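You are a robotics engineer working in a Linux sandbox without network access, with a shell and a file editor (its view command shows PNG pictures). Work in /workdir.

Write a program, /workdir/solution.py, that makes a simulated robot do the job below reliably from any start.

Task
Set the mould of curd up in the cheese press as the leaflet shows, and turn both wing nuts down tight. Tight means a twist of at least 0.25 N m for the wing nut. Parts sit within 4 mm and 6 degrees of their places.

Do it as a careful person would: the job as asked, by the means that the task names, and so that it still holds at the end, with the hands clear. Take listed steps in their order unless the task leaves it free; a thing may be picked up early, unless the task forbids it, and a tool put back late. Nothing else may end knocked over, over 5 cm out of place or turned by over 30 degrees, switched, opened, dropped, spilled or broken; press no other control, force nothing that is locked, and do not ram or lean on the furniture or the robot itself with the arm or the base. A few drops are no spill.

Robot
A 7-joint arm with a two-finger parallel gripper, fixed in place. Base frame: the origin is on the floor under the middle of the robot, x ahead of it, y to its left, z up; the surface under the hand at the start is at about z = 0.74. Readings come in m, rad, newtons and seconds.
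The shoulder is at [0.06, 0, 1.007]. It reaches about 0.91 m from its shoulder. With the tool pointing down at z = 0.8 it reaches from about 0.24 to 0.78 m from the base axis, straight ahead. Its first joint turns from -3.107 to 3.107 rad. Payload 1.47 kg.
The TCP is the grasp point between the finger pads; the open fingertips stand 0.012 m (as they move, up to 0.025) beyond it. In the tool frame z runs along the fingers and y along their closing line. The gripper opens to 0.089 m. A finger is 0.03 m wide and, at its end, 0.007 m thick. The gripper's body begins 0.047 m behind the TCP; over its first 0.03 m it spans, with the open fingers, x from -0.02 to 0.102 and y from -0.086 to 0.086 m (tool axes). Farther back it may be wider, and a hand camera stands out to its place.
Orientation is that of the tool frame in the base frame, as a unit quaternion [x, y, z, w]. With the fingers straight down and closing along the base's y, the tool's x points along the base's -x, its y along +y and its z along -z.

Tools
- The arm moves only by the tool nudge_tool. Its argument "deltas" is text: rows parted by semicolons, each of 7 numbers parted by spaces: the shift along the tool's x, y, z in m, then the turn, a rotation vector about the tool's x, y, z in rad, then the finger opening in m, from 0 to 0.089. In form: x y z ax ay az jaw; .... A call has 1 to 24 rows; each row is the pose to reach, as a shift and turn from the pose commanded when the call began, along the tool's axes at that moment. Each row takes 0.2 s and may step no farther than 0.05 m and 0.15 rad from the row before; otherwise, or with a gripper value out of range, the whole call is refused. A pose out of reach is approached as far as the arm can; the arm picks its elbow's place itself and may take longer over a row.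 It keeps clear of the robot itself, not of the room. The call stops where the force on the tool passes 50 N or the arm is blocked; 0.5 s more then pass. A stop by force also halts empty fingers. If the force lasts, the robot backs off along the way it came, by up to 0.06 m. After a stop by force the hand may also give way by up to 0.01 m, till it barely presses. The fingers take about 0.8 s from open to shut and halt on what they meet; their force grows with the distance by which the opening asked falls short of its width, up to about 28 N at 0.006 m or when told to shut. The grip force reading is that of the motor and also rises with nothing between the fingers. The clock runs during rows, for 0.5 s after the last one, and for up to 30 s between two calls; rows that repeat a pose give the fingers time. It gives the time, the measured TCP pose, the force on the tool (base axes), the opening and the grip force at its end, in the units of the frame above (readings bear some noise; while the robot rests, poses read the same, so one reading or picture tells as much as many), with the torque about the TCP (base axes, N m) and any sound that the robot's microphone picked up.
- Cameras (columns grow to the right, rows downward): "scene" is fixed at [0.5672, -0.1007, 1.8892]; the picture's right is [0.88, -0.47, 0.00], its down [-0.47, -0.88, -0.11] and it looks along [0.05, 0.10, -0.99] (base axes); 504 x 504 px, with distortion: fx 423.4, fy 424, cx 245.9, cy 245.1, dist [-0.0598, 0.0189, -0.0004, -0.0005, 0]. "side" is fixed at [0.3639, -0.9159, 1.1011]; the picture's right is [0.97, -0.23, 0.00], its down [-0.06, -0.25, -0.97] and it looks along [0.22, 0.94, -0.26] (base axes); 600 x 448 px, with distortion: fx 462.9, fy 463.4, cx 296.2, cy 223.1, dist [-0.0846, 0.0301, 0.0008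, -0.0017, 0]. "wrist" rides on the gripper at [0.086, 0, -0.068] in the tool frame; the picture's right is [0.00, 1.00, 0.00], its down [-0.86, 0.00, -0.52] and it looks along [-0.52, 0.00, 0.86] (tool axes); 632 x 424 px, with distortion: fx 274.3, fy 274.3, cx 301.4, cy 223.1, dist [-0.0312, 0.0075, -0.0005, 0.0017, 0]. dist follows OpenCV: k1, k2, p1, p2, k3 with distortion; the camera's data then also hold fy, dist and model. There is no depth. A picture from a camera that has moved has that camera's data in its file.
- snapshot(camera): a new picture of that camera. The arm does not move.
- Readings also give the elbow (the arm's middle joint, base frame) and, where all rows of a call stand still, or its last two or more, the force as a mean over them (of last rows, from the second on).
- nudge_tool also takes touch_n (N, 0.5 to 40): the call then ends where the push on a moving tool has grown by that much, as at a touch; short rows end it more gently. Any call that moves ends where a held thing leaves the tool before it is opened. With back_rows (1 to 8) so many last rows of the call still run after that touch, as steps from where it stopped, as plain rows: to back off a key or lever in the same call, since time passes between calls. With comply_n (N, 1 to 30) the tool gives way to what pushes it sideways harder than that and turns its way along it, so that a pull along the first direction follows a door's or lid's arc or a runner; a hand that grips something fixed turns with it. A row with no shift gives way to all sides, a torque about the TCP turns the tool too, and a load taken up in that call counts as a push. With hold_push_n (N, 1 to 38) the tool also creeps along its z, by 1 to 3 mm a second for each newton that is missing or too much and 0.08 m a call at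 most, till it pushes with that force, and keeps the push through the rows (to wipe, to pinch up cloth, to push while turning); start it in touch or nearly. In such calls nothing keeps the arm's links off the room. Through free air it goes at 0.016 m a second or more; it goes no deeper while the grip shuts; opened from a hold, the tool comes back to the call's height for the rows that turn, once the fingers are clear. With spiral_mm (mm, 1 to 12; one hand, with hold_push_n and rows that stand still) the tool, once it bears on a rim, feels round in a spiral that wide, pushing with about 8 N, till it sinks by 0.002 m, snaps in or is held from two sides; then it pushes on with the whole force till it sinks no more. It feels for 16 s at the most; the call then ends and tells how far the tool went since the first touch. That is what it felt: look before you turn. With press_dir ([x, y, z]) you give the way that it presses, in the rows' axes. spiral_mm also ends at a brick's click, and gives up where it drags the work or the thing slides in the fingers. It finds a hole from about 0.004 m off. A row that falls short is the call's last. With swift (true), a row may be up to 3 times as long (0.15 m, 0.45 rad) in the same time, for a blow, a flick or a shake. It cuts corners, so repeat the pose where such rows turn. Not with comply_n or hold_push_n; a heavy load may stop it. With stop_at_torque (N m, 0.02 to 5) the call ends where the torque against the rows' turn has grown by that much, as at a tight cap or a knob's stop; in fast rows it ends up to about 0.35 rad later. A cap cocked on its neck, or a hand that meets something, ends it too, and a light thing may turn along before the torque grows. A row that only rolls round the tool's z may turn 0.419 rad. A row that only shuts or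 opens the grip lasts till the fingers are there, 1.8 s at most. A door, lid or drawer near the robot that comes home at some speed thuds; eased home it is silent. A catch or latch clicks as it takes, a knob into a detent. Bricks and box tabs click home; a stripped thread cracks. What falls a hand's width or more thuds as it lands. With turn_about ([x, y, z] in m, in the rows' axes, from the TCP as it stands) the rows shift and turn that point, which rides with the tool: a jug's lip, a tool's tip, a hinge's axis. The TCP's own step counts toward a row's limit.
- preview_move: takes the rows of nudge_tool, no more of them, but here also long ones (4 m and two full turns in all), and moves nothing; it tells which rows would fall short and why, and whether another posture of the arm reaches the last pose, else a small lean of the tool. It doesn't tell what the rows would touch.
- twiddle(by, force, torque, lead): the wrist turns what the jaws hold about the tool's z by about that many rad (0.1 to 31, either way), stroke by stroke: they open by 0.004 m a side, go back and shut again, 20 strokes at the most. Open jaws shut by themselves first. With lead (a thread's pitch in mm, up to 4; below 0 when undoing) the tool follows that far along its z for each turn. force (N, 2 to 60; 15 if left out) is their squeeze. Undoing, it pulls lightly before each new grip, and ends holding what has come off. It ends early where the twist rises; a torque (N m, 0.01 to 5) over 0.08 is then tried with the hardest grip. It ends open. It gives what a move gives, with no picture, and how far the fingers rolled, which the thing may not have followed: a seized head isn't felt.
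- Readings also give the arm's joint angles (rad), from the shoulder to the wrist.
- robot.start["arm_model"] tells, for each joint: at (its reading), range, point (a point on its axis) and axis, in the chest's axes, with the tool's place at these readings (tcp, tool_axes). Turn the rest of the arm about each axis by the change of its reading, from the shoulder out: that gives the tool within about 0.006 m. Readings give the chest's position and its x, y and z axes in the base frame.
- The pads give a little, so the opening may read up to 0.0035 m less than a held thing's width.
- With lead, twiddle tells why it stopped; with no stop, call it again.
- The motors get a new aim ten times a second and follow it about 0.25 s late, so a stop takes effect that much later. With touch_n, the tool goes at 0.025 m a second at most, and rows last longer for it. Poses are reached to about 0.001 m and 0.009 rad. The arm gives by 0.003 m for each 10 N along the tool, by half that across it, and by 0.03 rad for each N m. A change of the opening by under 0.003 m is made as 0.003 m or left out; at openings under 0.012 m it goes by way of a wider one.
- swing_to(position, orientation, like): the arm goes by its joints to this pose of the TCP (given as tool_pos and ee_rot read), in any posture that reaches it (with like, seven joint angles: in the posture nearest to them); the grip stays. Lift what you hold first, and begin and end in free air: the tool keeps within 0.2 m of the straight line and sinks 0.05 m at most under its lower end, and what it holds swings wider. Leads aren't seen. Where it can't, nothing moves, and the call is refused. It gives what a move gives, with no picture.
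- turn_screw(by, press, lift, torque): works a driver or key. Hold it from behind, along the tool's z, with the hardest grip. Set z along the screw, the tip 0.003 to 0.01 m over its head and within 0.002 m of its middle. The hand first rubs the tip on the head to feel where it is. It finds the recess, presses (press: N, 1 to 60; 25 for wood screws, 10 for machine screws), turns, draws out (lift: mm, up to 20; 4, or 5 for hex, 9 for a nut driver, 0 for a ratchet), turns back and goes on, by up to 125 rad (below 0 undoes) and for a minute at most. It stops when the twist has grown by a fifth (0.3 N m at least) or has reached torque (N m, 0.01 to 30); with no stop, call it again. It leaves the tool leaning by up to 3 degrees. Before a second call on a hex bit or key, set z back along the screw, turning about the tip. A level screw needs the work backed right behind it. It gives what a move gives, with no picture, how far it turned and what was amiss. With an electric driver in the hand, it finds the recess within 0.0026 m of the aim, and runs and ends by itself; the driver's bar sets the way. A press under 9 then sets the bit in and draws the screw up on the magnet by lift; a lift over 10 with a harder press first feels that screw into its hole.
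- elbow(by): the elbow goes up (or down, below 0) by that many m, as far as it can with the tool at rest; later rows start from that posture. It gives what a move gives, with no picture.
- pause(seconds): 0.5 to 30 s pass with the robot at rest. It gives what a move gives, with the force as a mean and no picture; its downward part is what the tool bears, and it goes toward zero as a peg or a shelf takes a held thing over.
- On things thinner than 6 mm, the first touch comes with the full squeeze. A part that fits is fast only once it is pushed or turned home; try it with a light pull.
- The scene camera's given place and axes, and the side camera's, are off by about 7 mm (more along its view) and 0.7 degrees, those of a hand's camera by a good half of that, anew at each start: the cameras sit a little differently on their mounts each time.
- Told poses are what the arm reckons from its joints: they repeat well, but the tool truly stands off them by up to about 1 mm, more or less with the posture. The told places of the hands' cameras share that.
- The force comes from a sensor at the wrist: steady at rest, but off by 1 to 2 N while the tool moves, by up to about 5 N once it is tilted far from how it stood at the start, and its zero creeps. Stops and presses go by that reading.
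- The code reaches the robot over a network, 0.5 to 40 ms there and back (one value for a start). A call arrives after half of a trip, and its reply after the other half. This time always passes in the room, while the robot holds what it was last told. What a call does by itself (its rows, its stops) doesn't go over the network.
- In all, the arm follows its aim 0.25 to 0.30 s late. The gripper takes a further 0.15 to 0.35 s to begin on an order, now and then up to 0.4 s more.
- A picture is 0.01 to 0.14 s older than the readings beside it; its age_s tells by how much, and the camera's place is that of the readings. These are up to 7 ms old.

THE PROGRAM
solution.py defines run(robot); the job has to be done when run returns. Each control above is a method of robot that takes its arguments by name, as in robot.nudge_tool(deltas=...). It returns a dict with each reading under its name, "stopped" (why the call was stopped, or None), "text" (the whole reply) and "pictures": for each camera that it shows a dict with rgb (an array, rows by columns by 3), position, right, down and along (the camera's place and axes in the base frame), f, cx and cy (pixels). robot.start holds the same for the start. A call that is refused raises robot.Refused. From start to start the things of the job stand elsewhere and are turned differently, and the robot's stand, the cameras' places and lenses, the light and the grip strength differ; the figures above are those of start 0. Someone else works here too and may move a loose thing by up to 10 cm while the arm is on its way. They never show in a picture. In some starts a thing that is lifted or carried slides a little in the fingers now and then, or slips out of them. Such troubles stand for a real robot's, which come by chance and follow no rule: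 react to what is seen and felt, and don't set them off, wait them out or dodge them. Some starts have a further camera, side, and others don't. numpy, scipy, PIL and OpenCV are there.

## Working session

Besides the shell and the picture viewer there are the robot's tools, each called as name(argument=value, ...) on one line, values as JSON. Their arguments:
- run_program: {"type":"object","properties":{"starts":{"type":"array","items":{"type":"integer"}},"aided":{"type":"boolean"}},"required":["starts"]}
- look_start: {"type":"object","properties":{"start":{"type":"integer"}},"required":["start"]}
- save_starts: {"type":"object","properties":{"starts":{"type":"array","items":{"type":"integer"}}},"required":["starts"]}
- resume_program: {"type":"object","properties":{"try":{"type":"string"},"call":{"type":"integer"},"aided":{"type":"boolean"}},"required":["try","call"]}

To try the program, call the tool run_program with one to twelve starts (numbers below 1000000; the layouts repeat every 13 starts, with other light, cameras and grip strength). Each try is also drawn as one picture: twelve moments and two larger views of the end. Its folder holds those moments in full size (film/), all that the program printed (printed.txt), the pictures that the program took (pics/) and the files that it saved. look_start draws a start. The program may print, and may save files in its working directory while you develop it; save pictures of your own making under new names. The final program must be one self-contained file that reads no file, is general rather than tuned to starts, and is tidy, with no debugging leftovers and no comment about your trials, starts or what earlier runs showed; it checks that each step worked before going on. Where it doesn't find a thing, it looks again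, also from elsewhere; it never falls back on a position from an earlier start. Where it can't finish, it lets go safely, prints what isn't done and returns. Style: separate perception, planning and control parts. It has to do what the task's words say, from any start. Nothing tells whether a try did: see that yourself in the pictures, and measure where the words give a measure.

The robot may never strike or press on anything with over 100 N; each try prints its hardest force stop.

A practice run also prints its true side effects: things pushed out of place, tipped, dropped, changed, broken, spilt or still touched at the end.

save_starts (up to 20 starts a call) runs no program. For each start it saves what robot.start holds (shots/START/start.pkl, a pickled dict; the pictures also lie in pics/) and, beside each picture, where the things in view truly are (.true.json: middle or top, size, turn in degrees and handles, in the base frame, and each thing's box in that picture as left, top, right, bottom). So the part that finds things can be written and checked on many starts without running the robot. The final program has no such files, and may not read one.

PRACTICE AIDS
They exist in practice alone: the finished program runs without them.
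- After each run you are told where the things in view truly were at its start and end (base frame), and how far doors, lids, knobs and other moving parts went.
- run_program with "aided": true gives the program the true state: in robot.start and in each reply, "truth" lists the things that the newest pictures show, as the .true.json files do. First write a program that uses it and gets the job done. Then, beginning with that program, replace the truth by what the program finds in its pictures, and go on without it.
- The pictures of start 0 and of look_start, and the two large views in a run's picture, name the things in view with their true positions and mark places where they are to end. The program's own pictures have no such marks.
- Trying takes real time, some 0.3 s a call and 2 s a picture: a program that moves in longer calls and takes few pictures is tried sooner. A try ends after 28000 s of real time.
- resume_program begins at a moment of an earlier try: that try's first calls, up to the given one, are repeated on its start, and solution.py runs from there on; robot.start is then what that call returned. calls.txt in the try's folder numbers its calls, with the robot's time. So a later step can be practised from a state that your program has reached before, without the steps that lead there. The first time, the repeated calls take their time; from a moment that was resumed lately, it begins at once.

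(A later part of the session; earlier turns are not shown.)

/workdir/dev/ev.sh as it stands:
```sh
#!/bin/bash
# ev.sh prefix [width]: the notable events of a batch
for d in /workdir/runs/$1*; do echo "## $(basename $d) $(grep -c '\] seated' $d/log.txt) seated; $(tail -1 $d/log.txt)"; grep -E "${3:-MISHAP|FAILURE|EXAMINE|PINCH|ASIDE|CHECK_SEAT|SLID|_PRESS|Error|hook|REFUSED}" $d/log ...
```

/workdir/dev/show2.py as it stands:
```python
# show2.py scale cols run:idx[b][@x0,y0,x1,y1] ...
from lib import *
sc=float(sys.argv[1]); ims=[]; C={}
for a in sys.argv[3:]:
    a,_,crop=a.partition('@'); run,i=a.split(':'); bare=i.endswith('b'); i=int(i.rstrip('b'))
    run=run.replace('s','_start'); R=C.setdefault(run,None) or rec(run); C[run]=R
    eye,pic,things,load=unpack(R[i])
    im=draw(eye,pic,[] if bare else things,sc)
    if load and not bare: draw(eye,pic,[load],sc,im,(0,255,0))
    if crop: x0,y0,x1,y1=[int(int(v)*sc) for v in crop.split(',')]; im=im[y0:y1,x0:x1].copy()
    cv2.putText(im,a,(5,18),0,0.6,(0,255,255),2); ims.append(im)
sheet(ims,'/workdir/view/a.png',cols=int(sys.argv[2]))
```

```bash
cd /workdir/dev && cp -r src src_ctx5a; ./ev.sh 014 150 "" 14 | grep -v 'fell short'; cat > cl.sh <<'E'
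#!/bin/bash
# cl.sh run from to [width]: log lines between two call numbers
awk -F'[][]' -v a=$2 -v b=$3 '$2>=a && $2<=b' /workdir/runs/${1/s/_start}/log.txt | grep -v '\] pic\|\] path' | sed "${5:-s/ J \[[^]]*\]//}"'; s/stopped in row//; s/ t [0-9]*//; s/  */ /g; s/nudge //; s/: the force on the tool chang.*/ touch/; s/: the torque grew.*/ tq/' | cut -c1-${4:-125}
E
chmod +x cl.sh; grep -n 'tighten' /workdir/runs/014_start9/log.txt | head -1
```

```text
## 014_start0 11 seated; [525] cpu 51 real 1471
[148] MISHAP ( 4: the held thing left the tool; the commanded pose is now the measured one)
[159] EXAMINE pic 38 fallen False lean 0 [ 568.5 -236.9 748.2] err[0.5 0.1 0.2] yaw -0.3 1.00 0.88 0.99 3s
## 014_start11 11 seated; [688] cpu 82 real 1826
[119] MISHAP ( 7: the held thing left the tool; the commanded pose is now the measured one)
[130] EXAMINE pic 33 fallen False lean 0 [511.8 211.9 763.2] err[-0.1 0.9 -0.8] 0.94 0.91 0.98 3s
[142] MISHAP the pusher block was not between the fingers
[153] EXAMINE pic 39 fallen False lean 0 [428.7 257.4 763.2] err[-0.1 0.4 -0.8] 0.95 0.91 0.98 3s
[240] MISHAP ( 5: the held thing left the tool; the commanded pose is now the measured one)
[251] EXAMINE pic 61 fallen False lean 0 [ 651. -244.6 767.2] err[-0.8 1.4 -0.8] 0.81 0.84 0.83 2s
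[311] MISHAP ( 19: the held thing left the tool; the commanded pose is now the measured one)
[322] EXAMINE pic 78 fallen False lean 0 [493.1 1.1 743.2] err[-0.9 1.1 -0.8] 0.82 0.90 0.93 3s
[335] SLID washer [-0.5 -0. -1.7] [-0. -0.6 -0. ] 0.13 0.74 0.15 0.09 0.09 err[-0.9 0.5 -2.4]
[379] MISHAP the wing nut did not come up
[390] EXAMINE pic 95 fallen False lean 0 [ 666.2 -361.4 759.7] err[ 0.2 1.6 -1.3] yaw -0.5 0.75 0.68 0.87 4s
## 014_start4 11 seated; [679] cpu 61 real 2042
[145] MISHAP ( 6: the held thing left the tool; the commanded pose is now the measured one)
[156] EXAMINE pic 38 fallen False lean 0 [ 528.9 -261.8 748. ] err[-0.1 0.2 -0. ] yaw -0.4 1.00 0.93 0.99 3s
[179] MISHAP the press bar did not go down to its seat
[180] ASIDE ('tilt 0 roll -0.5 bend 0.8 spare 103', ([648.3, 201.7, 767.1]), 0) 0.2s
[193] EXAMINE pic 46 fallen False lean 0 [623.6 206.1 748. ] err[-0.4 0.1 -0. ] yaw -0.2 0.94 0.79 1.00 3s
[311] SLID washer [-1.6 -0. -2.8] [-0. -0.6 0. ] 0.07 0.71 0.18 0.08 0.17 err[-1.2 -0.4 -2. ]
[667] CONFIRM_PRESS 0.25 0.30 d [0. 0. 0.] 0.00 err[-1.2 -2.4 -0.5] yaw 0.4
## 014_start9 11 seated; [836] cpu 59 real 2237
[611] MISHAP the fingers did not close on the wing nut's hub
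[617] CONFIRM_PRESS 0.05 0.35 d [0. 0. 0.] 0.00 err[-1. 0.2 -0.4] yaw -0.6
[648] CONFIRM_PRESS 0.05 0.12 d [0. 0. 0.] 0.00 err[ 9.3 -15.2 -0.4] yaw 7.4
[654] MISHAP ( 6: the force on the tool changed by as much as was asked; the commanded pose now lies on the row's line, as far along as the tool got)
[659] CONFIRM_PRESS 0.01 0.07 d [0. 0. 0.] 0.00 err[-8.9 -1.6 -0.4] yaw -4.0
[669] CONFIRM_PRESS 0.03 0.06 d [0. 0. 0.] 0.00 err[-20.8 -4.8 -0.4] yaw -7.7
[679] CONFIRM_PRESS 0.01 0.01 d [0. 0. 0.] 0.00 err[-59.7 -17.7 -0.4] yaw -14.7
[689] CONFIRM_PRESS 0.00 0.00 d [0. 0. 0.] 0.00 err[-255.6 -114.6 -0.4] yaw -25.9
[695] CONFIRM_PRESS 0.00 0.00 d [0. 0. 0.] 0.00 err[-255.6 -114.6 -0.4] yaw -25.9
589:[407] ===== tighten 1028
```

```bash
cd /workdir/dev && ./cl.sh 014s9 407 640 | grep 'stroke\|turn\|press' | cut -c1-62 | paste - - | head -32; ./cl.sh 014s9 455 476
```

```text
[410] confirm_press 0.65 0.65 d [0.1 0.1 0. ] -0.04 err[ 0.7 0	[410] turn True -3 0.64 err[ 0.6 0. -1. ] yaw 0.5
[417] stroke -0.082 twist 0.11 z 991.3 [-0.1 -0.6 0. ]	[430] stroke -0.082 twist 0.15 z 990.8 [-0.1 -0.6 0. ]
[433] confirm_press 0.78 0.77 d [ 0.1 -0.1 0. ] -0.03 err[ 0.8	[433] turn True -7 0.71 err[ 0.3 -0.4 -1.3] yaw 0.1
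[448] stroke 0.082 twist 0.22 z 991.0 [-0.1 -0.6 0. ]	[460] stroke 0.082 twist 0.23 z 991.0 [-0.1 -0.6 0. ]
[463] confirm_press 0.59 0.68 d [-0. 0. 0.] 0.07 err[ 0.8 0.2 	[463] turn True 26 0.57 err[ 0.6 -0.1 -1.2] yaw 0.0
[477] stroke -0.082 twist 0.23 z 990.6 [-0.1 -0.6 0. ]	[489] stroke -0.082 twist 0.27 z 990.6 [-0.1 -0.6 0. ]
[492] confirm_press 0.76 0.77 d [ 0.1 -0.1 0. ] -0.05 err[ 0.9	[492] turn True 26 0.67 err[ 0.5 -0.5 -1. ] yaw -0.6
[506] stroke 0.082 twist 0.17 z 990.9 [-0.1 -0.6 0. ]	[518] stroke 0.082 twist 0.2 z 990.8 [-0.1 -0.6 0. ]
[521] confirm_press 0.75 0.73 d [0.1 0.2 0. ] -0.04 err[ 0.9 0	[521] turn True 26 0.69 err[ 0.9 0.2 -1.4] yaw 0.0
[535] stroke -0.082 twist 0.27 z 990.5 [-0.1 -0.6 0. ]	[547] stroke -0.082 twist 0.32 z 990.5 [-0.1 -0.6 0. ]
[550] confirm_press 0.85 0.84 d [-0. -0. 0.] -0.11 err[ 0.7 0.	[550] turn True 26 0.72 err[ 0.4 -0.8 -1.2] yaw -0.3
[564] stroke 0.082 twist 0.2 z 990.7 [-0.1 -0.6 0. ]	[576] stroke 0.082 twist 0.2 z 990.7 [-0.1 -0.6 0. ]
[579] confirm_press 0.59 0.60 d [0.4 0.2 0. ] -0.21 err[ 0.8 0	[579] turn True 27 0.74 err[ 1.6 2. -1.5] yaw -0.5
[593] stroke -0.082 twist 0.32 z 990.4 [-0.1 -0.6 0. ]	[604] stroke -0.082 twist 0.37 z 990.4 [-0.1 -0.6 0. ]
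[607] confirm_press 0.60 0.62 d [-0.5 0.4 0. ] -0.61 err[-1. 0	[607] turn True -90 0.47 err[-0.5 -5.3 -1.3] yaw 63.3
[619] follow_press 0.40 0.35 d [-0.6 -0.7 0. ] -1.04 err[-3.7 	[621] turn False 0 0.19 err[ 2.5 11.5 -1.6] yaw -26.6
[635] stroke -0.082 twist 0.27 z 990.3 [-0.1 -0.6 0. ]	
[455] 3 -> [ 684.2 0.5 1005.4] F [ 1.7 -0.4 -0.7] M [ 9. 33. 15.] gap 20.9 
[456] 3 -> [ 684.2 0.5 1005.4] F [ 2.3 -0.5 -0.7] M [ 7. 11. 17.] gap 20.9 
[457] 3 -> [ 684.2 0.5 1005.4] F [ 2.8 -0.3 -0.9] M [ 6. 20. 18.] gap 20.9 
[458] 3 -> [ 684.2 0.5 1005.4] F [ 1.3 -0.4 -0.8] M [ 2. -3. 18.] gap 20.9 
[459] 3 -> [ 684.2 0.5 1005.4] F [ 0.1 -0.2 -0.2] M [ 3. 0. 21.] gap 20.9 
[460] 1 -> [ 684.2 0.5 1005.3] F [ 1.2 -0.4 -0.5] M [ 7. 17. 0.] gap 64.4 
[460] stroke 0.082 twist 0.23 z 991.0 [-0.1 -0.6 0. ]
[461] 3 -> [ 684. 0.3 1039.6] F [ 1.1 -0.2 -0.5] M [ 5. 16. 0.] gap 64.4 
[462] 17 -> [ 668.5 163.9 1040. ] F [ 1.2 -0.2 -0.7] M [ 4. 17. 0.] gap 64.4 
[463] confirm_press 0.59 0.68 d [-0. 0. 0.] 0.07 err[ 0.8 0.2 -0.4] yaw 0.4
[463] turn True 26 0.57 err[ 0.6 -0.1 -1.2] yaw 0.0
[464] 4 -> [ 668.2 164.4 1034.9] F [ 1.3 -0.3 -0.5] M [ 6. 19. -1.] gap 64.4 
[465] 7 touch=6 -> [ 668. 164.2 1005.5] F [ 1. -0.3 -0.5] M [ 5. 13. 1.] gap 64.4 
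[466] 1 -> [ 668. 164. 1005.5] F [ 1.2 -0.3 -0.8] M [ 6. 16. -1.] gap 64.4 
[467] 1 -> [ 668.1 164.1 1005.5] F [ 1.7 -0.2 -0.6] M [ 7. 20. 0.] gap 20.9 
[468] 21 stop_=0.29 -> [ 668.2 164.5 1005.4] F [ 1.1 -0.2 0. ] M [ 4. 19. -4.] gap 20.9 STOP 10 tq
[469] 3 -> [ 668.2 164.4 1005.4] F [ 0.6 -0.2 -0.1] M [ 5. 16. -2.] gap 20.9 
[470] 3 -> [ 668.2 164.4 1005.4] F [ 0.8 -0.3 -0.3] M [ 3. 6. 17.] gap 20.9 
[471] 3 -> [ 668.2 164.4 1005.4] F [ 0.9 -0.5 -0.4] M [ 3. 10. 21.] gap 20.9 
[472] 3 -> [ 668.2 164.4 1005.4] F [ 0.3 -0.5 0. ] M [ 3. 8. 20.] gap 20.9 
[473] 3 -> [ 668.2 164.4 1005.4] F [ 0.6 -0.5 -0.2] M [ 5. 20. 23.] gap 20.9 
[474] 3 -> [ 668.3 164.4 1005.4] F [ 1.6 -0.4 -0.2] M [12. 14. 20.] gap 20.9 
[475] 3 -> [ 668.3 164.4 1005.4] F [ 1. -0.5 -0.3] M [ 7. 22. 15.] gap 20.9 
[476] 3 -> [ 668.3 164.4 1005.4] F [ 0.2 -0.9 0.4] M [ 7. 21. 22.] gap 20.9 
```

```bash
cd /workdir/dev && ./cl.sh 014s9 594 621 | grep -v '\] 3 ->'; echo;  ./cl.sh 014s0 440 530 | grep  'stop_\|stroke\|turn\|press' | cut -c1-110 | tail -22; python show2.py 1.3 2 014s9:$(grep '^\[607\] pic' ../runs/014_start9/log.txt | cut -d' ' -f3) 014s9:$(grep '^\[619\] pic' ../runs/014_start9/log.txt | cut -d' ' -f3)
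```

```text
[594] 23 -> [ 669.9 166.2 1005.2] F [ 1.4 -0.6 -0.8] M [11. 20. 1.] gap 63.5 
[595] 1 -> [ 668.9 164.5 1004.9] F [-2. -3.2 -0.1] M [10. 11. 6.] gap 20.9 
[596] 18 stop_=0.25 -> [ 668.9 164.5 1004.9] F [ 1.3 -0.3 -0.4] M [ 6. 21. -5.] gap 20.9 STOP 3 tq
[604] 1 -> [ 669. 164.4 1004.9] F [ 1.4 -0.3 -0.5] M [ 7. 19. 1.] gap 63.5 
[604] stroke -0.082 twist 0.37 z 990.4 [-0.1 -0.6 0. ]
[606] 12 -> [ 684.9 -1.1 1040.2] F [ 1.5 0.2 -0.8] M [-2. 24. 2.] gap 63.5 
[607] confirm_press 0.60 0.62 d [-0.5 0.4 0. ] -0.61 err[-1. 0.2 -0.4] yaw -0.6
[607] turn True -90 0.47 err[-0.5 -5.3 -1.3] yaw 63.3
[608] 14 -> [ 683.5 -4. 1035.8] F [ 1.1 -0.4 -0.5] M [ 8. 15. 1.] gap 63.5 
[609] 7 touch=6 -> [ 683.6 -4.5 1005. ] F [ 1.2 -0.1 -0.5] M [ 2. 18. 1.] gap 63.5 
[610] 1 -> [ 683.6 -4.6 1005.1] F [ 1.2 -0.2 -0.6] M [ 4. 17. 0.] gap 63.5 
[611] 1 -> [ 684.7 0.5 1006.9] F [3.1 4.4 1. ] M [ 18. 21. -20.] gap 48.1 
[611] MISHAP the fingers did not close on the wing nut's hub
[612] 1 -> [ 684.6 0.6 1006.9] F [ 1.1 -0.5 -0.6] M [ 9. 15. 1.] gap 60.5 
[613] 4 touch=20 -> [ 683.8 -4.1 1025.3] F [ 1.1 -0.4 -0.9] M [ 7. 16. 1.] gap 60.5 
[613] ===== tighten 1862
[614] 24 -> [ 671.4 156.9 1039.7] F [ 1.1 -0.4 -0.5] M [ 6. 16. 0.] gap 60.5 
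[615] 2 -> [ 669.7 170.7 1039.5] F [ 1.5 -0.7 -0.5] M [13. 21. 2.] gap 60.5 
[616] 1 -> [ 669.7 170.6 1039.4] F [ 1.1 -0.6 -0.5] M [12. 16. 2.] gap 64.4 
[617] CONFIRM_PRESS 0.05 0.35 d [0. 0. 0.] 0.00 err[-1. 0.2 -0.4] yaw -0.6
[618] 24 -> [ 511.4 62.8 1039.8] F [ 1. 0.2 -1.7] M [ 1. -2. 1.] gap 64.4 
[619] follow_press 0.40 0.35 d [-0.6 -0.7 0. ] -1.04 err[-3.7 -1.2 -0.4] yaw -1.6
[620] 24 -> [ 670.3 175.8 1040.1] F [ 1.5 -0.6 -0.8] M [10. 21. 1.] gap 64.4 
[621] turn False 0 0.19 err[ 2.5 11.5 -1.6] yaw -26.6

[442] 23 stop_=0.32 -> [ 634.2 -70.5 1005.1] F [0.6 0.8 0. ] M [-14. 7. 20.] gap 20.4 
[443] 22 stop_=0.1 -> [ 633.8 -70.7 1005. ] F [0.3 1. 0. ] M [-14. 7. 4.] gap 20.4 STOP 8 tq
[452] stroke 0.082 twist 0.17 z 991.1 [-0.3 0.1 0. ]
[455] confirm_press 0.67 0.67 d [-0.1 0.2 0. ] 0.04 err[ 0.2 0.4 -0.3] yaw -0.5
[455] turn True -1 0.75 err[ 0.1 1.2 -2.2] yaw 0.5
[460] 23 stop_=0.3 -> [ 657.7 91.9 1004.5] F [0.8 1. 0. ] M [-15. 8. 17.] gap 20.4 
[461] 22 stop_=0.14 -> [ 657.6 92. 1004.2] F [0.5 0.7 0. ] M [-12. 3. 24.] gap 20.4 
[462] stroke -0.082 twist 0.23 z 990.1 [-0.3 0.1 0. ]
[465] 23 stop_=0.3 -> [ 657.5 92.5 1003.9] F [0.5 1.2 0. ] M [-18. 7. -8.] gap 20.4 STOP 8 tq
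[474] stroke -0.082 twist 0.22 z 990.0 [-0.3 0.1 0. ]
[477] confirm_press 0.74 0.75 d [ 0.1 -0.2 0. ] -0.01 err[ 0.3 0.3 -0.3] yaw -0.5
[477] turn True 19 0.61 err[ 0.6 -0.3 -0.9] yaw -0.2
[482] 21 stop_=0.3 -> [ 634.7 -71.4 1005.5] F [ 0.8 -0.2 0.1] M [-14. 11. -7.] gap 20.7 STOP 9 tq
[491] stroke 0.082 twist 0.3 z 991.0 [-0.3 0.1 0. ]
[494] 15 stop_=0.34 -> [ 633.4 -70.1 1005.3] F [0.5 0.9 0.1] M [-15. 2. -10.] gap 20.7 STOP 3 tq
[498] stroke 0.082 twist 0.38 z 991.0 [-0.3 0.1 0. ]
[501] confirm_press 0.67 0.68 d [0. 0.2 0. ] 0.03 err[ 0.2 0.5 -0.3] yaw -0.5
[501] turn True 19 0.75 err[ 1.2 1.6 -2. ] yaw -0.2
[506] 23 stop_=0.31 -> [ 657.9 93.3 1004.1] F [ 0.8 1. -0.1] M [-11. 5. -7.] gap 20.4 STOP 8 tq
[515] stroke -0.082 twist 0.24 z 989.9 [-0.3 0.1 0. ]
[518] 20 stop_=0.3 -> [ 657.6 92.3 1004.4] F [0.1 0.8 0.2] M [-13. 11. -7.] gap 20.7 STOP 7 tq
[523] stroke -0.082 twist 0.41 z 989.9 [-0.3 0.1 0. ]
```

View /workdir/view/a.png

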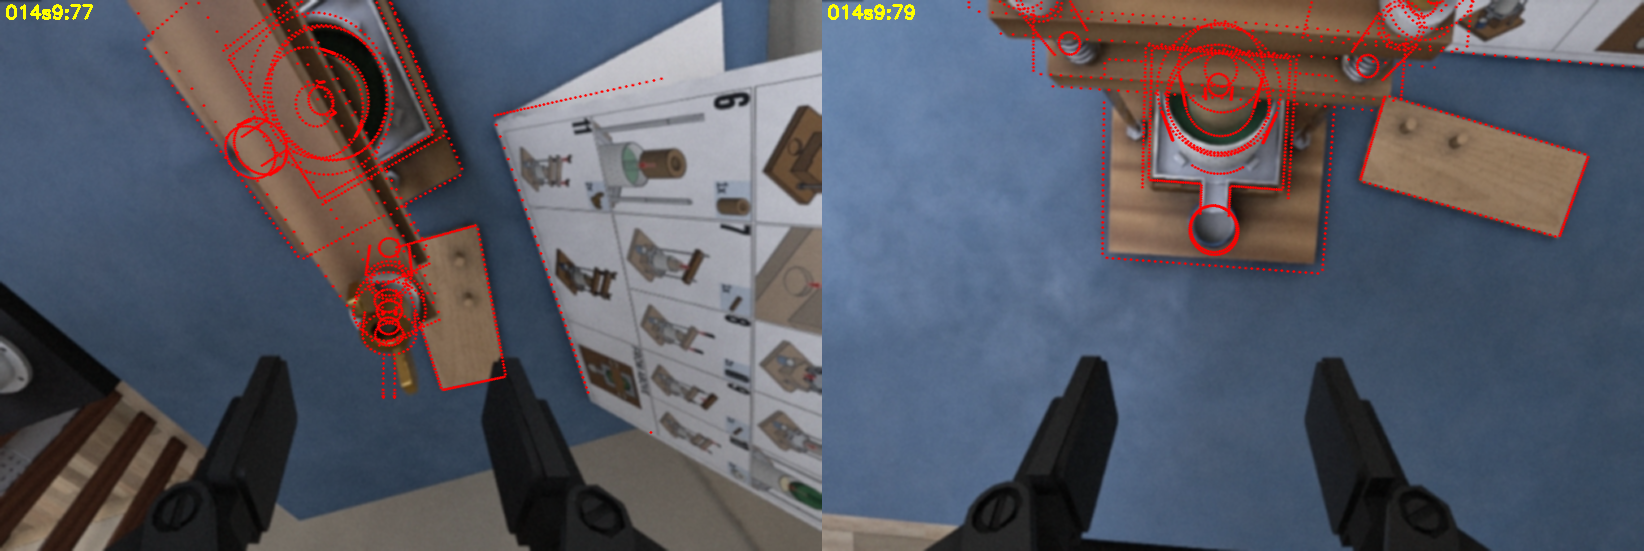

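```bash
cd /workdir/dev; wc -l src/*.py; cat src/10_geometry.py src/20_models.py
```

```text
   158 src/10_geometry.py
   309 src/20_models.py
   101 src/30_perception.py
   268 src/35_eye.py
   177 src/36_scene.py
   102 src/40_planning.py
   145 src/41_paths.py
   243 src/42_steps.py
   142 src/50_arm.py
   381 src/60_skills.py
    85 src/70_job.py
  2111 total
"""Sets a mould of curd up in a cheese press and turns its two wing nuts down tight.

The file has five parts: geometry, models of the things, perception (wrist camera),
planning (reach, clearance, grasps, paths) and control (moves, skills, the job).
Lengths are in metres, angles in radians, poses are 4 x 4 matrices.
"""
from collections import Counter
from dataclasses import dataclass
from functools import lru_cache, partial
from itertools import product

import cv2
import numpy as np
from scipy.spatial.transform import Rotation

MM = 0.001
DEG = np.pi / 180
UP = np.array([0.0, 0.0, 1.0])


# ======================================================================================
# Geometry
# ======================================================================================

def pose(shift=(0, 0, 0), turn=(0, 0, 0)):
    """The pose with this position and this rotation vector."""
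    matrix = np.eye(4)
    matrix[:3, :3] = cv2.Rodrigues(np.asarray(turn, float))[0]
    matrix[:3, 3] = shift
    return matrix


def inverse(matrix):
    result = np.eye(4)
    result[:3, :3] = matrix[:3, :3].T
    result[:3, 3] = -matrix[:3, :3].T @ matrix[:3, 3]
    return result


def apply(matrix, points):
    return np.asarray(points, float) @ matrix[:3, :3].T + matrix[:3, 3]


def moved(matrix, shift=(0, 0, 0), turn=(0, 0, 0)):
    """The pose shifted, and turned about its own origin, along the outer axes."""
    result = pose(turn=turn) @ matrix
    result[:3, 3] = matrix[:3, 3] + shift
    return result


def raised(matrix, height):
    return moved(matrix, height * UP)


def turn_of(matrix):
    return Rotation.from_matrix(matrix[:3, :3]).as_rotvec()


def yaw_of(matrix):
    return np.arctan2(matrix[1, 0], matrix[0, 0])


def alike(first, second, shift, turn):
    """Whether two poses differ by less than this shift and this turn."""
    change = inverse(first) @ second
    return length(change[:3, 3]) < shift and np.trace(change[:3, :3]) > 1 + 2 * np.cos(turn)


def wrap(angle, period=2 * np.pi):
    return (angle + period / 2) % period - period / 2


def length(vectors):
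    return np.linalg.norm(vectors, axis=-1)


def unit(vectors):
    return vectors / np.maximum(length(vectors), 1e-12)[..., None]


def cross(a, b):
    return np.array([a[1] * b[2] - a[2] * b[1], a[2] * b[0] - a[0] * b[2], a[0] * b[1] - a[1] * b[0]])


def heading(angle):
    return np.stack([np.cos(angle), np.sin(angle), np.zeros_like(angle)], axis=-1)


def spaced(low, high, step):
    return np.linspace(low, high, max(2, int(np.ceil(abs(high - low) / step)) + 1))


def _slab(start, way, low, high):
    """Where lines start + t * way enter and leave the range low..high."""
    way = np.where(np.abs(way) < 1e-9, 1e-9, way)
    first, second = (low - start) / way, (high - start) / way
    return np.minimum(first, second), np.maximum(first, second)


class Box:
    """A solid box, given by its ranges along x, y and z."""

    def __init__(self, x, y, z):
        self.low, self.high = np.sort(np.array([x, y, z], float)).T

    def distance(self, points):
        beyond = np.maximum(self.low - points, points - self.high)
        return length(np.maximum(beyond, 0)) + np.minimum(beyond.max(axis=-1), 0)

    def crossed(self, points, eye):
        """The length of each line from a point to the eye that lies in the solid."""
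        enter, leave = _slab(points, eye - points, self.low, self.high)
        share = np.minimum(leave.min(axis=1), 1) - np.maximum(enter.max(axis=1), 0)
        return np.maximum(share, 0) * length(eye - points)

    def skin(self, step):
        grid = np.array(list(product(*(spaced(a, b, step) for a, b in zip(self.low, self.high)))))
        return grid[self.distance(grid) > -1e-6]


class Tube:
    """An upright cylinder, with a bore if inner is given."""

    def __init__(self, outer, z, inner=0.0, at=(0, 0)):
        self.outer, self.inner, self.z, self.at = outer, inner, z, np.array(at, float)

    def distance(self, points):
        radius = length(points[:, :2] - self.at)
        across = radius - self.outer
        if self.inner:
            across = np.maximum(across, self.inner - radius)
        along = np.maximum(self.z[0] - points[:, 2], points[:, 2] - self.z[1])
        outside = np.hypot(np.maximum(across, 0), np.maximum(along, 0))
        return outside + np.minimum(np.maximum(across, along), 0)

    def crossed(self, points, eye):
        """The length of each line from a point to the eye that lies in the solid."""
        way, start = eye - points, points[:, :2] - self.at
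        enter, leave = np.clip(_slab(points[:, 2], way[:, 2], *self.z), 0, 1)
        square = np.maximum((way[:, :2] ** 2).sum(axis=1), 1e-12)
        middle = -(start * way[:, :2]).sum(axis=1) / square

        def within(radius):
            half = middle ** 2 - ((start ** 2).sum(axis=1) - radius ** 2) / square
            half = np.sqrt(np.maximum(half, 0))
            share = np.minimum(leave, middle + half) - np.maximum(enter, middle - half)
            return np.maximum(share, 0)

        return (within(self.outer) - within(self.inner)) * length(way)

    def skin(self, step):
        circles = [radius * heading(spaced(0, 2 * np.pi, step / max(radius, MM))[1:])
                   for radius in spaced(self.inner, self.outer, step)]
        disc = np.vstack(circles) + [*self.at, 0]
        grid = np.vstack([disc + z * UP for z in spaced(*self.z, step)])
        return grid[self.distance(grid) > -1e-6]


# ======================================================================================
# Models of the things and of the hand
# ======================================================================================
# An edge is a table with one row per sample: its point, its tangent, the way out of the
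# face that it bounds, and a tint. The tint weighs red, green and blue so that the sum
# falls on the way out; with ANY, every change of colour counts.

ANY = (0, 0, 0)
WOOD = (1.0, 0, -0.6)
WHITE = (0.3, 0.3, 0.4)
PALE = (0.9, 0.3, -0.3)
GREEN = (-0.4, 1.3, -0.6)
BRASS = (1.0, 0.3, -1.6)
NOT_BLUE = (1.3, 0.2, -0.7)
DARK = (-0.3, -0.3, -0.4)
EDGE_STEP = 2 * MM


def ring(radius, z, tint, at=(0, 0), hole=False):
    count = int(np.clip(2 * np.pi * radius / EDGE_STEP, 28, 90))
    out = heading(np.linspace(0, 2 * np.pi, count, endpoint=False))
    return np.hstack([radius * out + [*at, z], np.cross(UP, out), -out if hole else out,
                      np.tile(tint, (count, 1))])


def line(start, end, out, tint):
    start, way = np.array(start, float), np.subtract(end, start)
    count = int(np.clip(length(way) / EDGE_STEP, 2, 36))
    points = start + np.outer((np.arange(count) + 0.75) / (count + 0.5), way)
    return np.hstack([points, np.tile([*unit(way), *out, *tint], (count, 1))])


def border(corners, z, tint):
    """Level lines through the corners; the face lies to their left."""
    points = np.array([[x, y, z] for x, y in corners])
    return np.vstack([line(a, b, np.cross(unit(b - a), UP), tint)
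                      for a, b in zip(points, points[1:])])


def rectangle(x, y, z, tint):
    return border([(x[0], y[0]), (x[1], y[0]), (x[1], y[1]), (x[0], y[1]), (x[0], y[0])], z, tint)


def coil(radius, heights, wire, tint):
    """The upper and lower edge of a wire that passes through the heights, one turn apart."""
    turns = spaced(0, len(heights) - 1, 0.06)
    out = heading(2 * np.pi * turns)
    middle = radius * out + np.outer(np.interp(turns, range(len(heights)), heights), UP)
    along = unit(np.gradient(middle, axis=0))
    return np.vstack([np.hstack([middle + side * wire / 2, along, np.tile([*side, *tint], (len(turns), 1))])
                      for side in (UP, -UP)])


def flanks(tube, tint, eye):
    """The two lines along which a cylinder's side turns away from the eye."""
    way = eye[:2] - tube.at
    spread = np.arccos(min(1.0, tube.outer / max(length(way), MM)))
    lines = []
    for out in heading(np.arctan2(way[1], way[0]) + np.array([spread, -spread])):
        foot = tube.outer * out + [*tube.at, 0]
        lines.append(line(foot + tube.z[0] * UP, foot + tube.z[1] * UP, out, tint))
    return np.vstack(lines) if spread > 0.5 else np.empty((0, 12))


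def plate_rim(corners, half, tint, eye):
    """The silhouette of an upright plate with these (x, z) corners, given clockwise."""
    points, lines = np.array([[x, 0, z] for x, z in corners]), []
    for start, end in zip(points, points[1:]):
        out = np.cross(unit(end - start), (0, 1, 0))
        face = np.array([0, -half, 0]) * np.sign(eye[1] * (out @ (eye - start)))
        lines.append(line(start + face, end + face, out, tint))
    return np.vstack(lines)


def both(half):
    return -half, half


@dataclass(eq=False)
class Shape:
    """A kind of thing, with its origin under its middle."""
    name: str
    solids: list
    outline: list = ()          # level edges that are seen from above, to find it by
    details: list = ()          # further edges, to measure it by
    sides: list = ()            # functions that give the edges which depend on the eye's place
    period: float = 0.0         # the turn after which it looks the same; 0 if it is round
    rests: list = ()            # its tilts about x and y, in degrees, when it has fallen
    reversible: bool = False    # it is the same upside down

    def __post_init__(self):
        self.skin = np.vstack([solid.skin(7 * MM) for solid in self.solids])
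        self.radius = length(self.skin[:, :2]).max()
        self.height = self.skin[:, 2].max()
        self.bounds = Box(*zip(self.skin.min(axis=0), self.skin.max(axis=0)))
        self.middle = self.height / 2 * UP
        self.size = length(self.skin - self.middle).max()

    def edges(self, eye):
        return np.vstack([*self.outline, *self.details, *(side(eye) for side in self.sides)])

    def distance(self, points):
        return np.min([solid.distance(points) for solid in self.solids], axis=0)

    def lean(self, cosine):
        """How far it is from upright, given the upward part of its z axis."""
        return np.arccos(np.clip(np.abs(cosine) if self.reversible else cosine, -1, 1))

    def hides(self, points, eye):
        if not self.bounds.crossed(points, eye).any():
            return np.zeros(len(points), bool)
        return sum(solid.crossed(points, eye) for solid in self.solids) > 1.2 * MM


# The press has its origin on the table midway between its rods, x along their line and
# y toward its back.
ROD_X, ROD_RADIUS, ROD_TOP = 0.082, 0.005, 0.247
PLATE_TOP, RECESS_Y, RECESS_FLOOR = 0.0215, -0.088, 0.0155
PLINTH_TOP, PLINTH_RIM = 0.052, 0.056
TRAY_FLOOR = 0.004
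CURD_TOP = 0.042
FOLLOWER_DISC = 0.012
WING_HALF = 0.00225


def _press():
    plate = both(0.108), (-0.122, 0.062)
    x, y = 0.0635, 0.0595
    rods = [Tube(ROD_RADIUS, (PLATE_TOP, ROD_TOP), at=(at, 0)) for at in both(ROD_X)]
    return Shape(
        "press", [Box(*plate, (0, PLATE_TOP)), Box(both(x), both(y), (PLATE_TOP, PLINTH_TOP)), *rods],
        outline=[rectangle(*plate, PLATE_TOP, WOOD),
                 ring(0.0235, PLATE_TOP, WOOD, (0, RECESS_Y), hole=True),
                 border([(x, -y), (x, y), (-x, y), (-x, -y)], PLINTH_RIM, WOOD)],
        details=[rectangle(*plate, 0, WOOD), *(ring(0.0041, ROD_TOP, ANY, rod.at) for rod in rods)],
        sides=[partial(flanks, Tube(0.0046, (0.19, ROD_TOP - 2 * MM), at=rod.at), ANY) for rod in rods],
        period=2 * np.pi)


def _leaflet():
    half, depth, top = 0.21, 0.14, 0.265
    steps = [Box(both(half), (depth * k / 10, depth * (k + 1) / 10), (top * k / 10, top * (k + 1) / 10))
             for k in range(10)]
    slopes = [line((x, 0, 0), (x, depth / 2, top / 2), (np.sign(x), 0, 0), PALE) for x in both(half)]
    foot = border([(-half, 0), (half, 0)], MM, PALE)
    return Shape("leaflet", steps, outline=[foot, *slopes], period=2 * np.pi)


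def _board():
    face, top = (both(0.115), both(0.045)), 0.008
    return Shape("peg board", [Box(*face, (0, top))], outline=[rectangle(*face, top, WOOD)],
                 period=np.pi)


def _cup():
    wall = Tube(0.0222, (0, 0.033), 0.0205)
    return Shape("whey cup", [wall, Tube(0.0205, (0, 0.002))], outline=[ring(0.0205, 0.033, NOT_BLUE)],
                 details=[ring(0.022, 0.001, ANY)], sides=[partial(flanks, wall, ANY)])


def _fallen_cup():
    return Shape("whey cup", CUP.solids, CUP.outline, [*CUP.details, ring(0.0222, 0.033, ANY)], CUP.sides,
                 rests=[(30, 0), (90, 0), (180, 0)])


def _tray():
    x, y, top, spout, lip = 0.056, 0.052, 0.0176, 0.012, -0.078
    corners = [(spout, lip), (spout, -y), (x, -y), (x, y), (-x, y), (-x, -y), (-spout, -y),
               (-spout, lip)]
    walls = [Box((side * x, side * (x - 3 * MM)), both(y), (0, top)) for side in (-1, 1)]
    walls += [Box(both(x), (side * y, side * (y - 3 * MM)), (0, top)) for side in (-1, 1)]
    return Shape("whey tray", [Box(both(x), both(y), (0, TRAY_FLOOR)), *walls,
                               Box(both(spout), (lip, -y), (0, top))],
                 outline=[border(corners, top, PALE)], period=2 * np.pi,
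                 rests=[(15, 0), (-15, 0), (0, 15), (0, -15)])


def _mould():
    wall = Tube(0.041, (0, 0.072), 0.0385)
    return Shape("mould", [wall, Tube(0.0385, (0, CURD_TOP - MM))], outline=[ring(0.0411, 0.072, PALE)],
                 details=[ring(0.0379, CURD_TOP, ANY), ring(0.0408, 0.002, ANY)],
                 sides=[partial(flanks, wall, ANY)], rests=[(18, 0), (90, 0)])


def _follower():
    disc, knob = Tube(0.037, (0.002, FOLLOWER_DISC)), Tube(0.009, (FOLLOWER_DISC, 0.033))
    return Shape("follower", [Tube(0.035, (0, 0.002)), disc, knob, Tube(0.007, (0.033, 0.036))],
                 outline=[ring(0.0368, FOLLOWER_DISC, GREEN)],
                 details=[ring(0.0069, 0.036, ANY), ring(0.0368, 0.002, GREEN)], sides=[partial(flanks, knob, ANY)],
                 rests=[(20, 0), (50, 0), (140, 0)])


def _block():
    wall = Tube(0.025, (0, 0.048), 0.0115)
    return Shape("pusher block", [wall],
                 outline=[ring(0.025, 0.048, WOOD), ring(0.0095, 0.046, WOOD, hole=True)],
                 details=[ring(0.025, 0, WOOD)], sides=[partial(flanks, wall, WOOD)],
                 rests=[(25, 0), (90, 0)], reversible=True)


def _bar():
    face, top = (both(0.102), both(0.017)), 0.016
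    holes = [ring(0.0058, top, WOOD, (x, 0), hole=True) for x in both(ROD_X)]
    return Shape("press bar", [Box(*face, (0, top))], outline=[rectangle(*face, top, WOOD), *holes],
                 details=[rectangle(*face, 0, WOOD)], period=np.pi, rests=[(0, 10), (0, 25), (90, 0)],
                 reversible=True)


def _spring():
    wall = Tube(0.0112, (0, 0.037), 0.0084)
    return Shape("spring", [wall, Tube(0.0097, (0.039, 0.04), 0.009)],
                 outline=[ring(0.0104, 0.0384, WHITE), ring(0.0084, 0.0384, WHITE, hole=True)],
                 sides=[partial(flanks, wall, ANY)], reversible=True)


def _fallen_spring():
    heights = [0.0017, *np.linspace(0.0051, 0.0349, 7), 0.0383]
    return Shape("spring", [Tube(0.0112, (0, 0.04))], details=[coil(0.0105, heights, 0.0025, WHITE)],
                 sides=[partial(flanks, Tube(0.0103, (0.002, 0.038)), ANY)], rests=[(50, 0), (90, 0)])


def _washer():
    return Shape("washer", [Tube(0.015, (0, 0.008), 0.0068)],
                 outline=[ring(0.0151, 0.008, WHITE), ring(0.0053, 0.007, WHITE, hole=True)],
                 details=[ring(0.015, 0, ANY)], rests=[(20, 0), (55, 0), (90, 0)], reversible=True)


def _nut():
    hub, half = Tube(0.0105, (0, 0.0147), 0.0055), WING_HALF
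    corners = [(0.0105, 0.0147), (0.0173, 0.026), (0.0235, 0.026), (0.026, 0.022)]
    rise, crest, fall = ([line((end * a[0], side * half, a[1]), (end * b[0], side * half, b[1]),
                               (0, side, 0), tint) for end, side in product((-1, 1), (-1, 1))]
                         for a, b, tint in zip(corners, corners[1:], (ANY, BRASS, ANY)))
    wings = [Box((end * near, end * far), both(half), z) for end in (-1, 1)
             for near, far, z in [(0.0105, 0.0173, (0.006, 0.0147)), (0.0173, 0.0235, (0.013, 0.025)),
                                  (0.0235, 0.025, (0.016, 0.022))]]
    return Shape("wing nut", [hub, *wings],
                 outline=[ring(0.0105, 0.0147, BRASS), ring(0.0055, 0.0147, WOOD, hole=True), *crest],
                 details=rise + fall, sides=[partial(flanks, hub, ANY)], period=np.pi)


def _fallen_nut():
    wing = [(0.0105, 0.0163), (0.0182, 0.0265), (0.0247, 0.0258), (0.0259, 0.0164), (0.0198, 0.006),
            (0.0105, 0.003)]
    wings = wing, [(-x, z) for x, z in reversed(wing)]
    return Shape("wing nut", NUT.solids, details=[ring(0.0105, z, ANY) for z in (0, 0.015)],
                 sides=[partial(plate_rim, corners, WING_HALF, BRASS) for corners in wings],
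                 period=np.pi, rests=[(35, 0), (90, 0), (125, 0)])


PRESS, LEAFLET, BOARD = _press(), _leaflet(), _board()
CUP, TRAY, MOULD, FOLLOWER, BLOCK = _cup(), _tray(), _mould(), _follower(), _block()
BAR, SPRING, WASHER, NUT = _bar(), _spring(), _washer(), _nut()
FALLEN = {CUP: _fallen_cup(), SPRING: _fallen_spring(), NUT: _fallen_nut()}     # they show other edges then


WIDE_OPEN, PAD_HALF = 0.089, 0.016


def finger_swing(gap):
    """How far out and how far forward a finger's outer joint stands at this opening."""
    out = gap / 2 - 0.009
    return out + 0.035, np.sqrt(0.055 ** 2 - out ** 2) - 0.091


def finger_reach(gap):
    """How far the fingertips stand beyond the TCP."""
    return finger_swing(gap)[1] + 0.061


PALM = [Box(both(0.023), both(0.053), (-0.075, -0.047)),
        Box(both(0.031), both(0.053), (-0.11, -0.075)),
        Box(both(0.038), both(0.051), (-0.18, -0.11)),
        Box((-0.059, -0.03), both(0.017), (-0.127, -0.082))]
CAMERA = [Box((0.078, 0.113), both(0.014), (-0.1, -0.062)),
          Box((0.03, 0.085), both(0.006), (-0.135, -0.092))]


@lru_cache(maxsize=None)
def _hand_shapes(millimetres):
    half = millimetres * MM / 2
    out, forward = finger_swing(2 * half)
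    tip = finger_reach(2 * half)
    fingers, rims = [], []
    for side in (-1, 1):
        pad, back, shank = side * (half + np.array([-0.0005, 0.007, 0.0081]))
        end = tip - 0.0021
        rims += [line((-0.0131, pad, end - 0.03), (-0.0131, pad, end - 0.003), (-1, 0, 0), DARK),
                 line((-0.012, pad, end), (0.012, pad, end), UP, DARK),
                 line((0.016, back, end - 0.013), (0.016, back, end - MM), (0, side, 0), DARK),
                 line((0.016, shank, end - 0.033), (0.016, shank, end - 0.02), (0, side, 0), DARK)]
        fingers += [
            Box(both(0.016), (side * half, side * (half + 0.007)), (tip - 0.015, tip)),
            Box(both(0.016), (side * half, side * (half + 0.013)), (tip - 0.058, tip - 0.015)),
            Box(both(0.016), (side * half, side * out), (forward, tip - 0.04)),
            Box(both(0.007), (side * 0.04, side * (out + 0.022)), (forward - 0.03, forward + 0.008))]
    return Shape("fingers", fingers + PALM[:1], details=rims), Shape("hand", fingers + PALM + CAMERA)


def finger_shape(gap):
    """The fingers and their knuckles, in the tool's frame."""
    return _hand_shapes(round(gap / MM))[0]


def hand_shape(gap):
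    """The fingers with the palm and the camera, in the tool's frame."""
    return _hand_shapes(round(gap / MM))[1]
```

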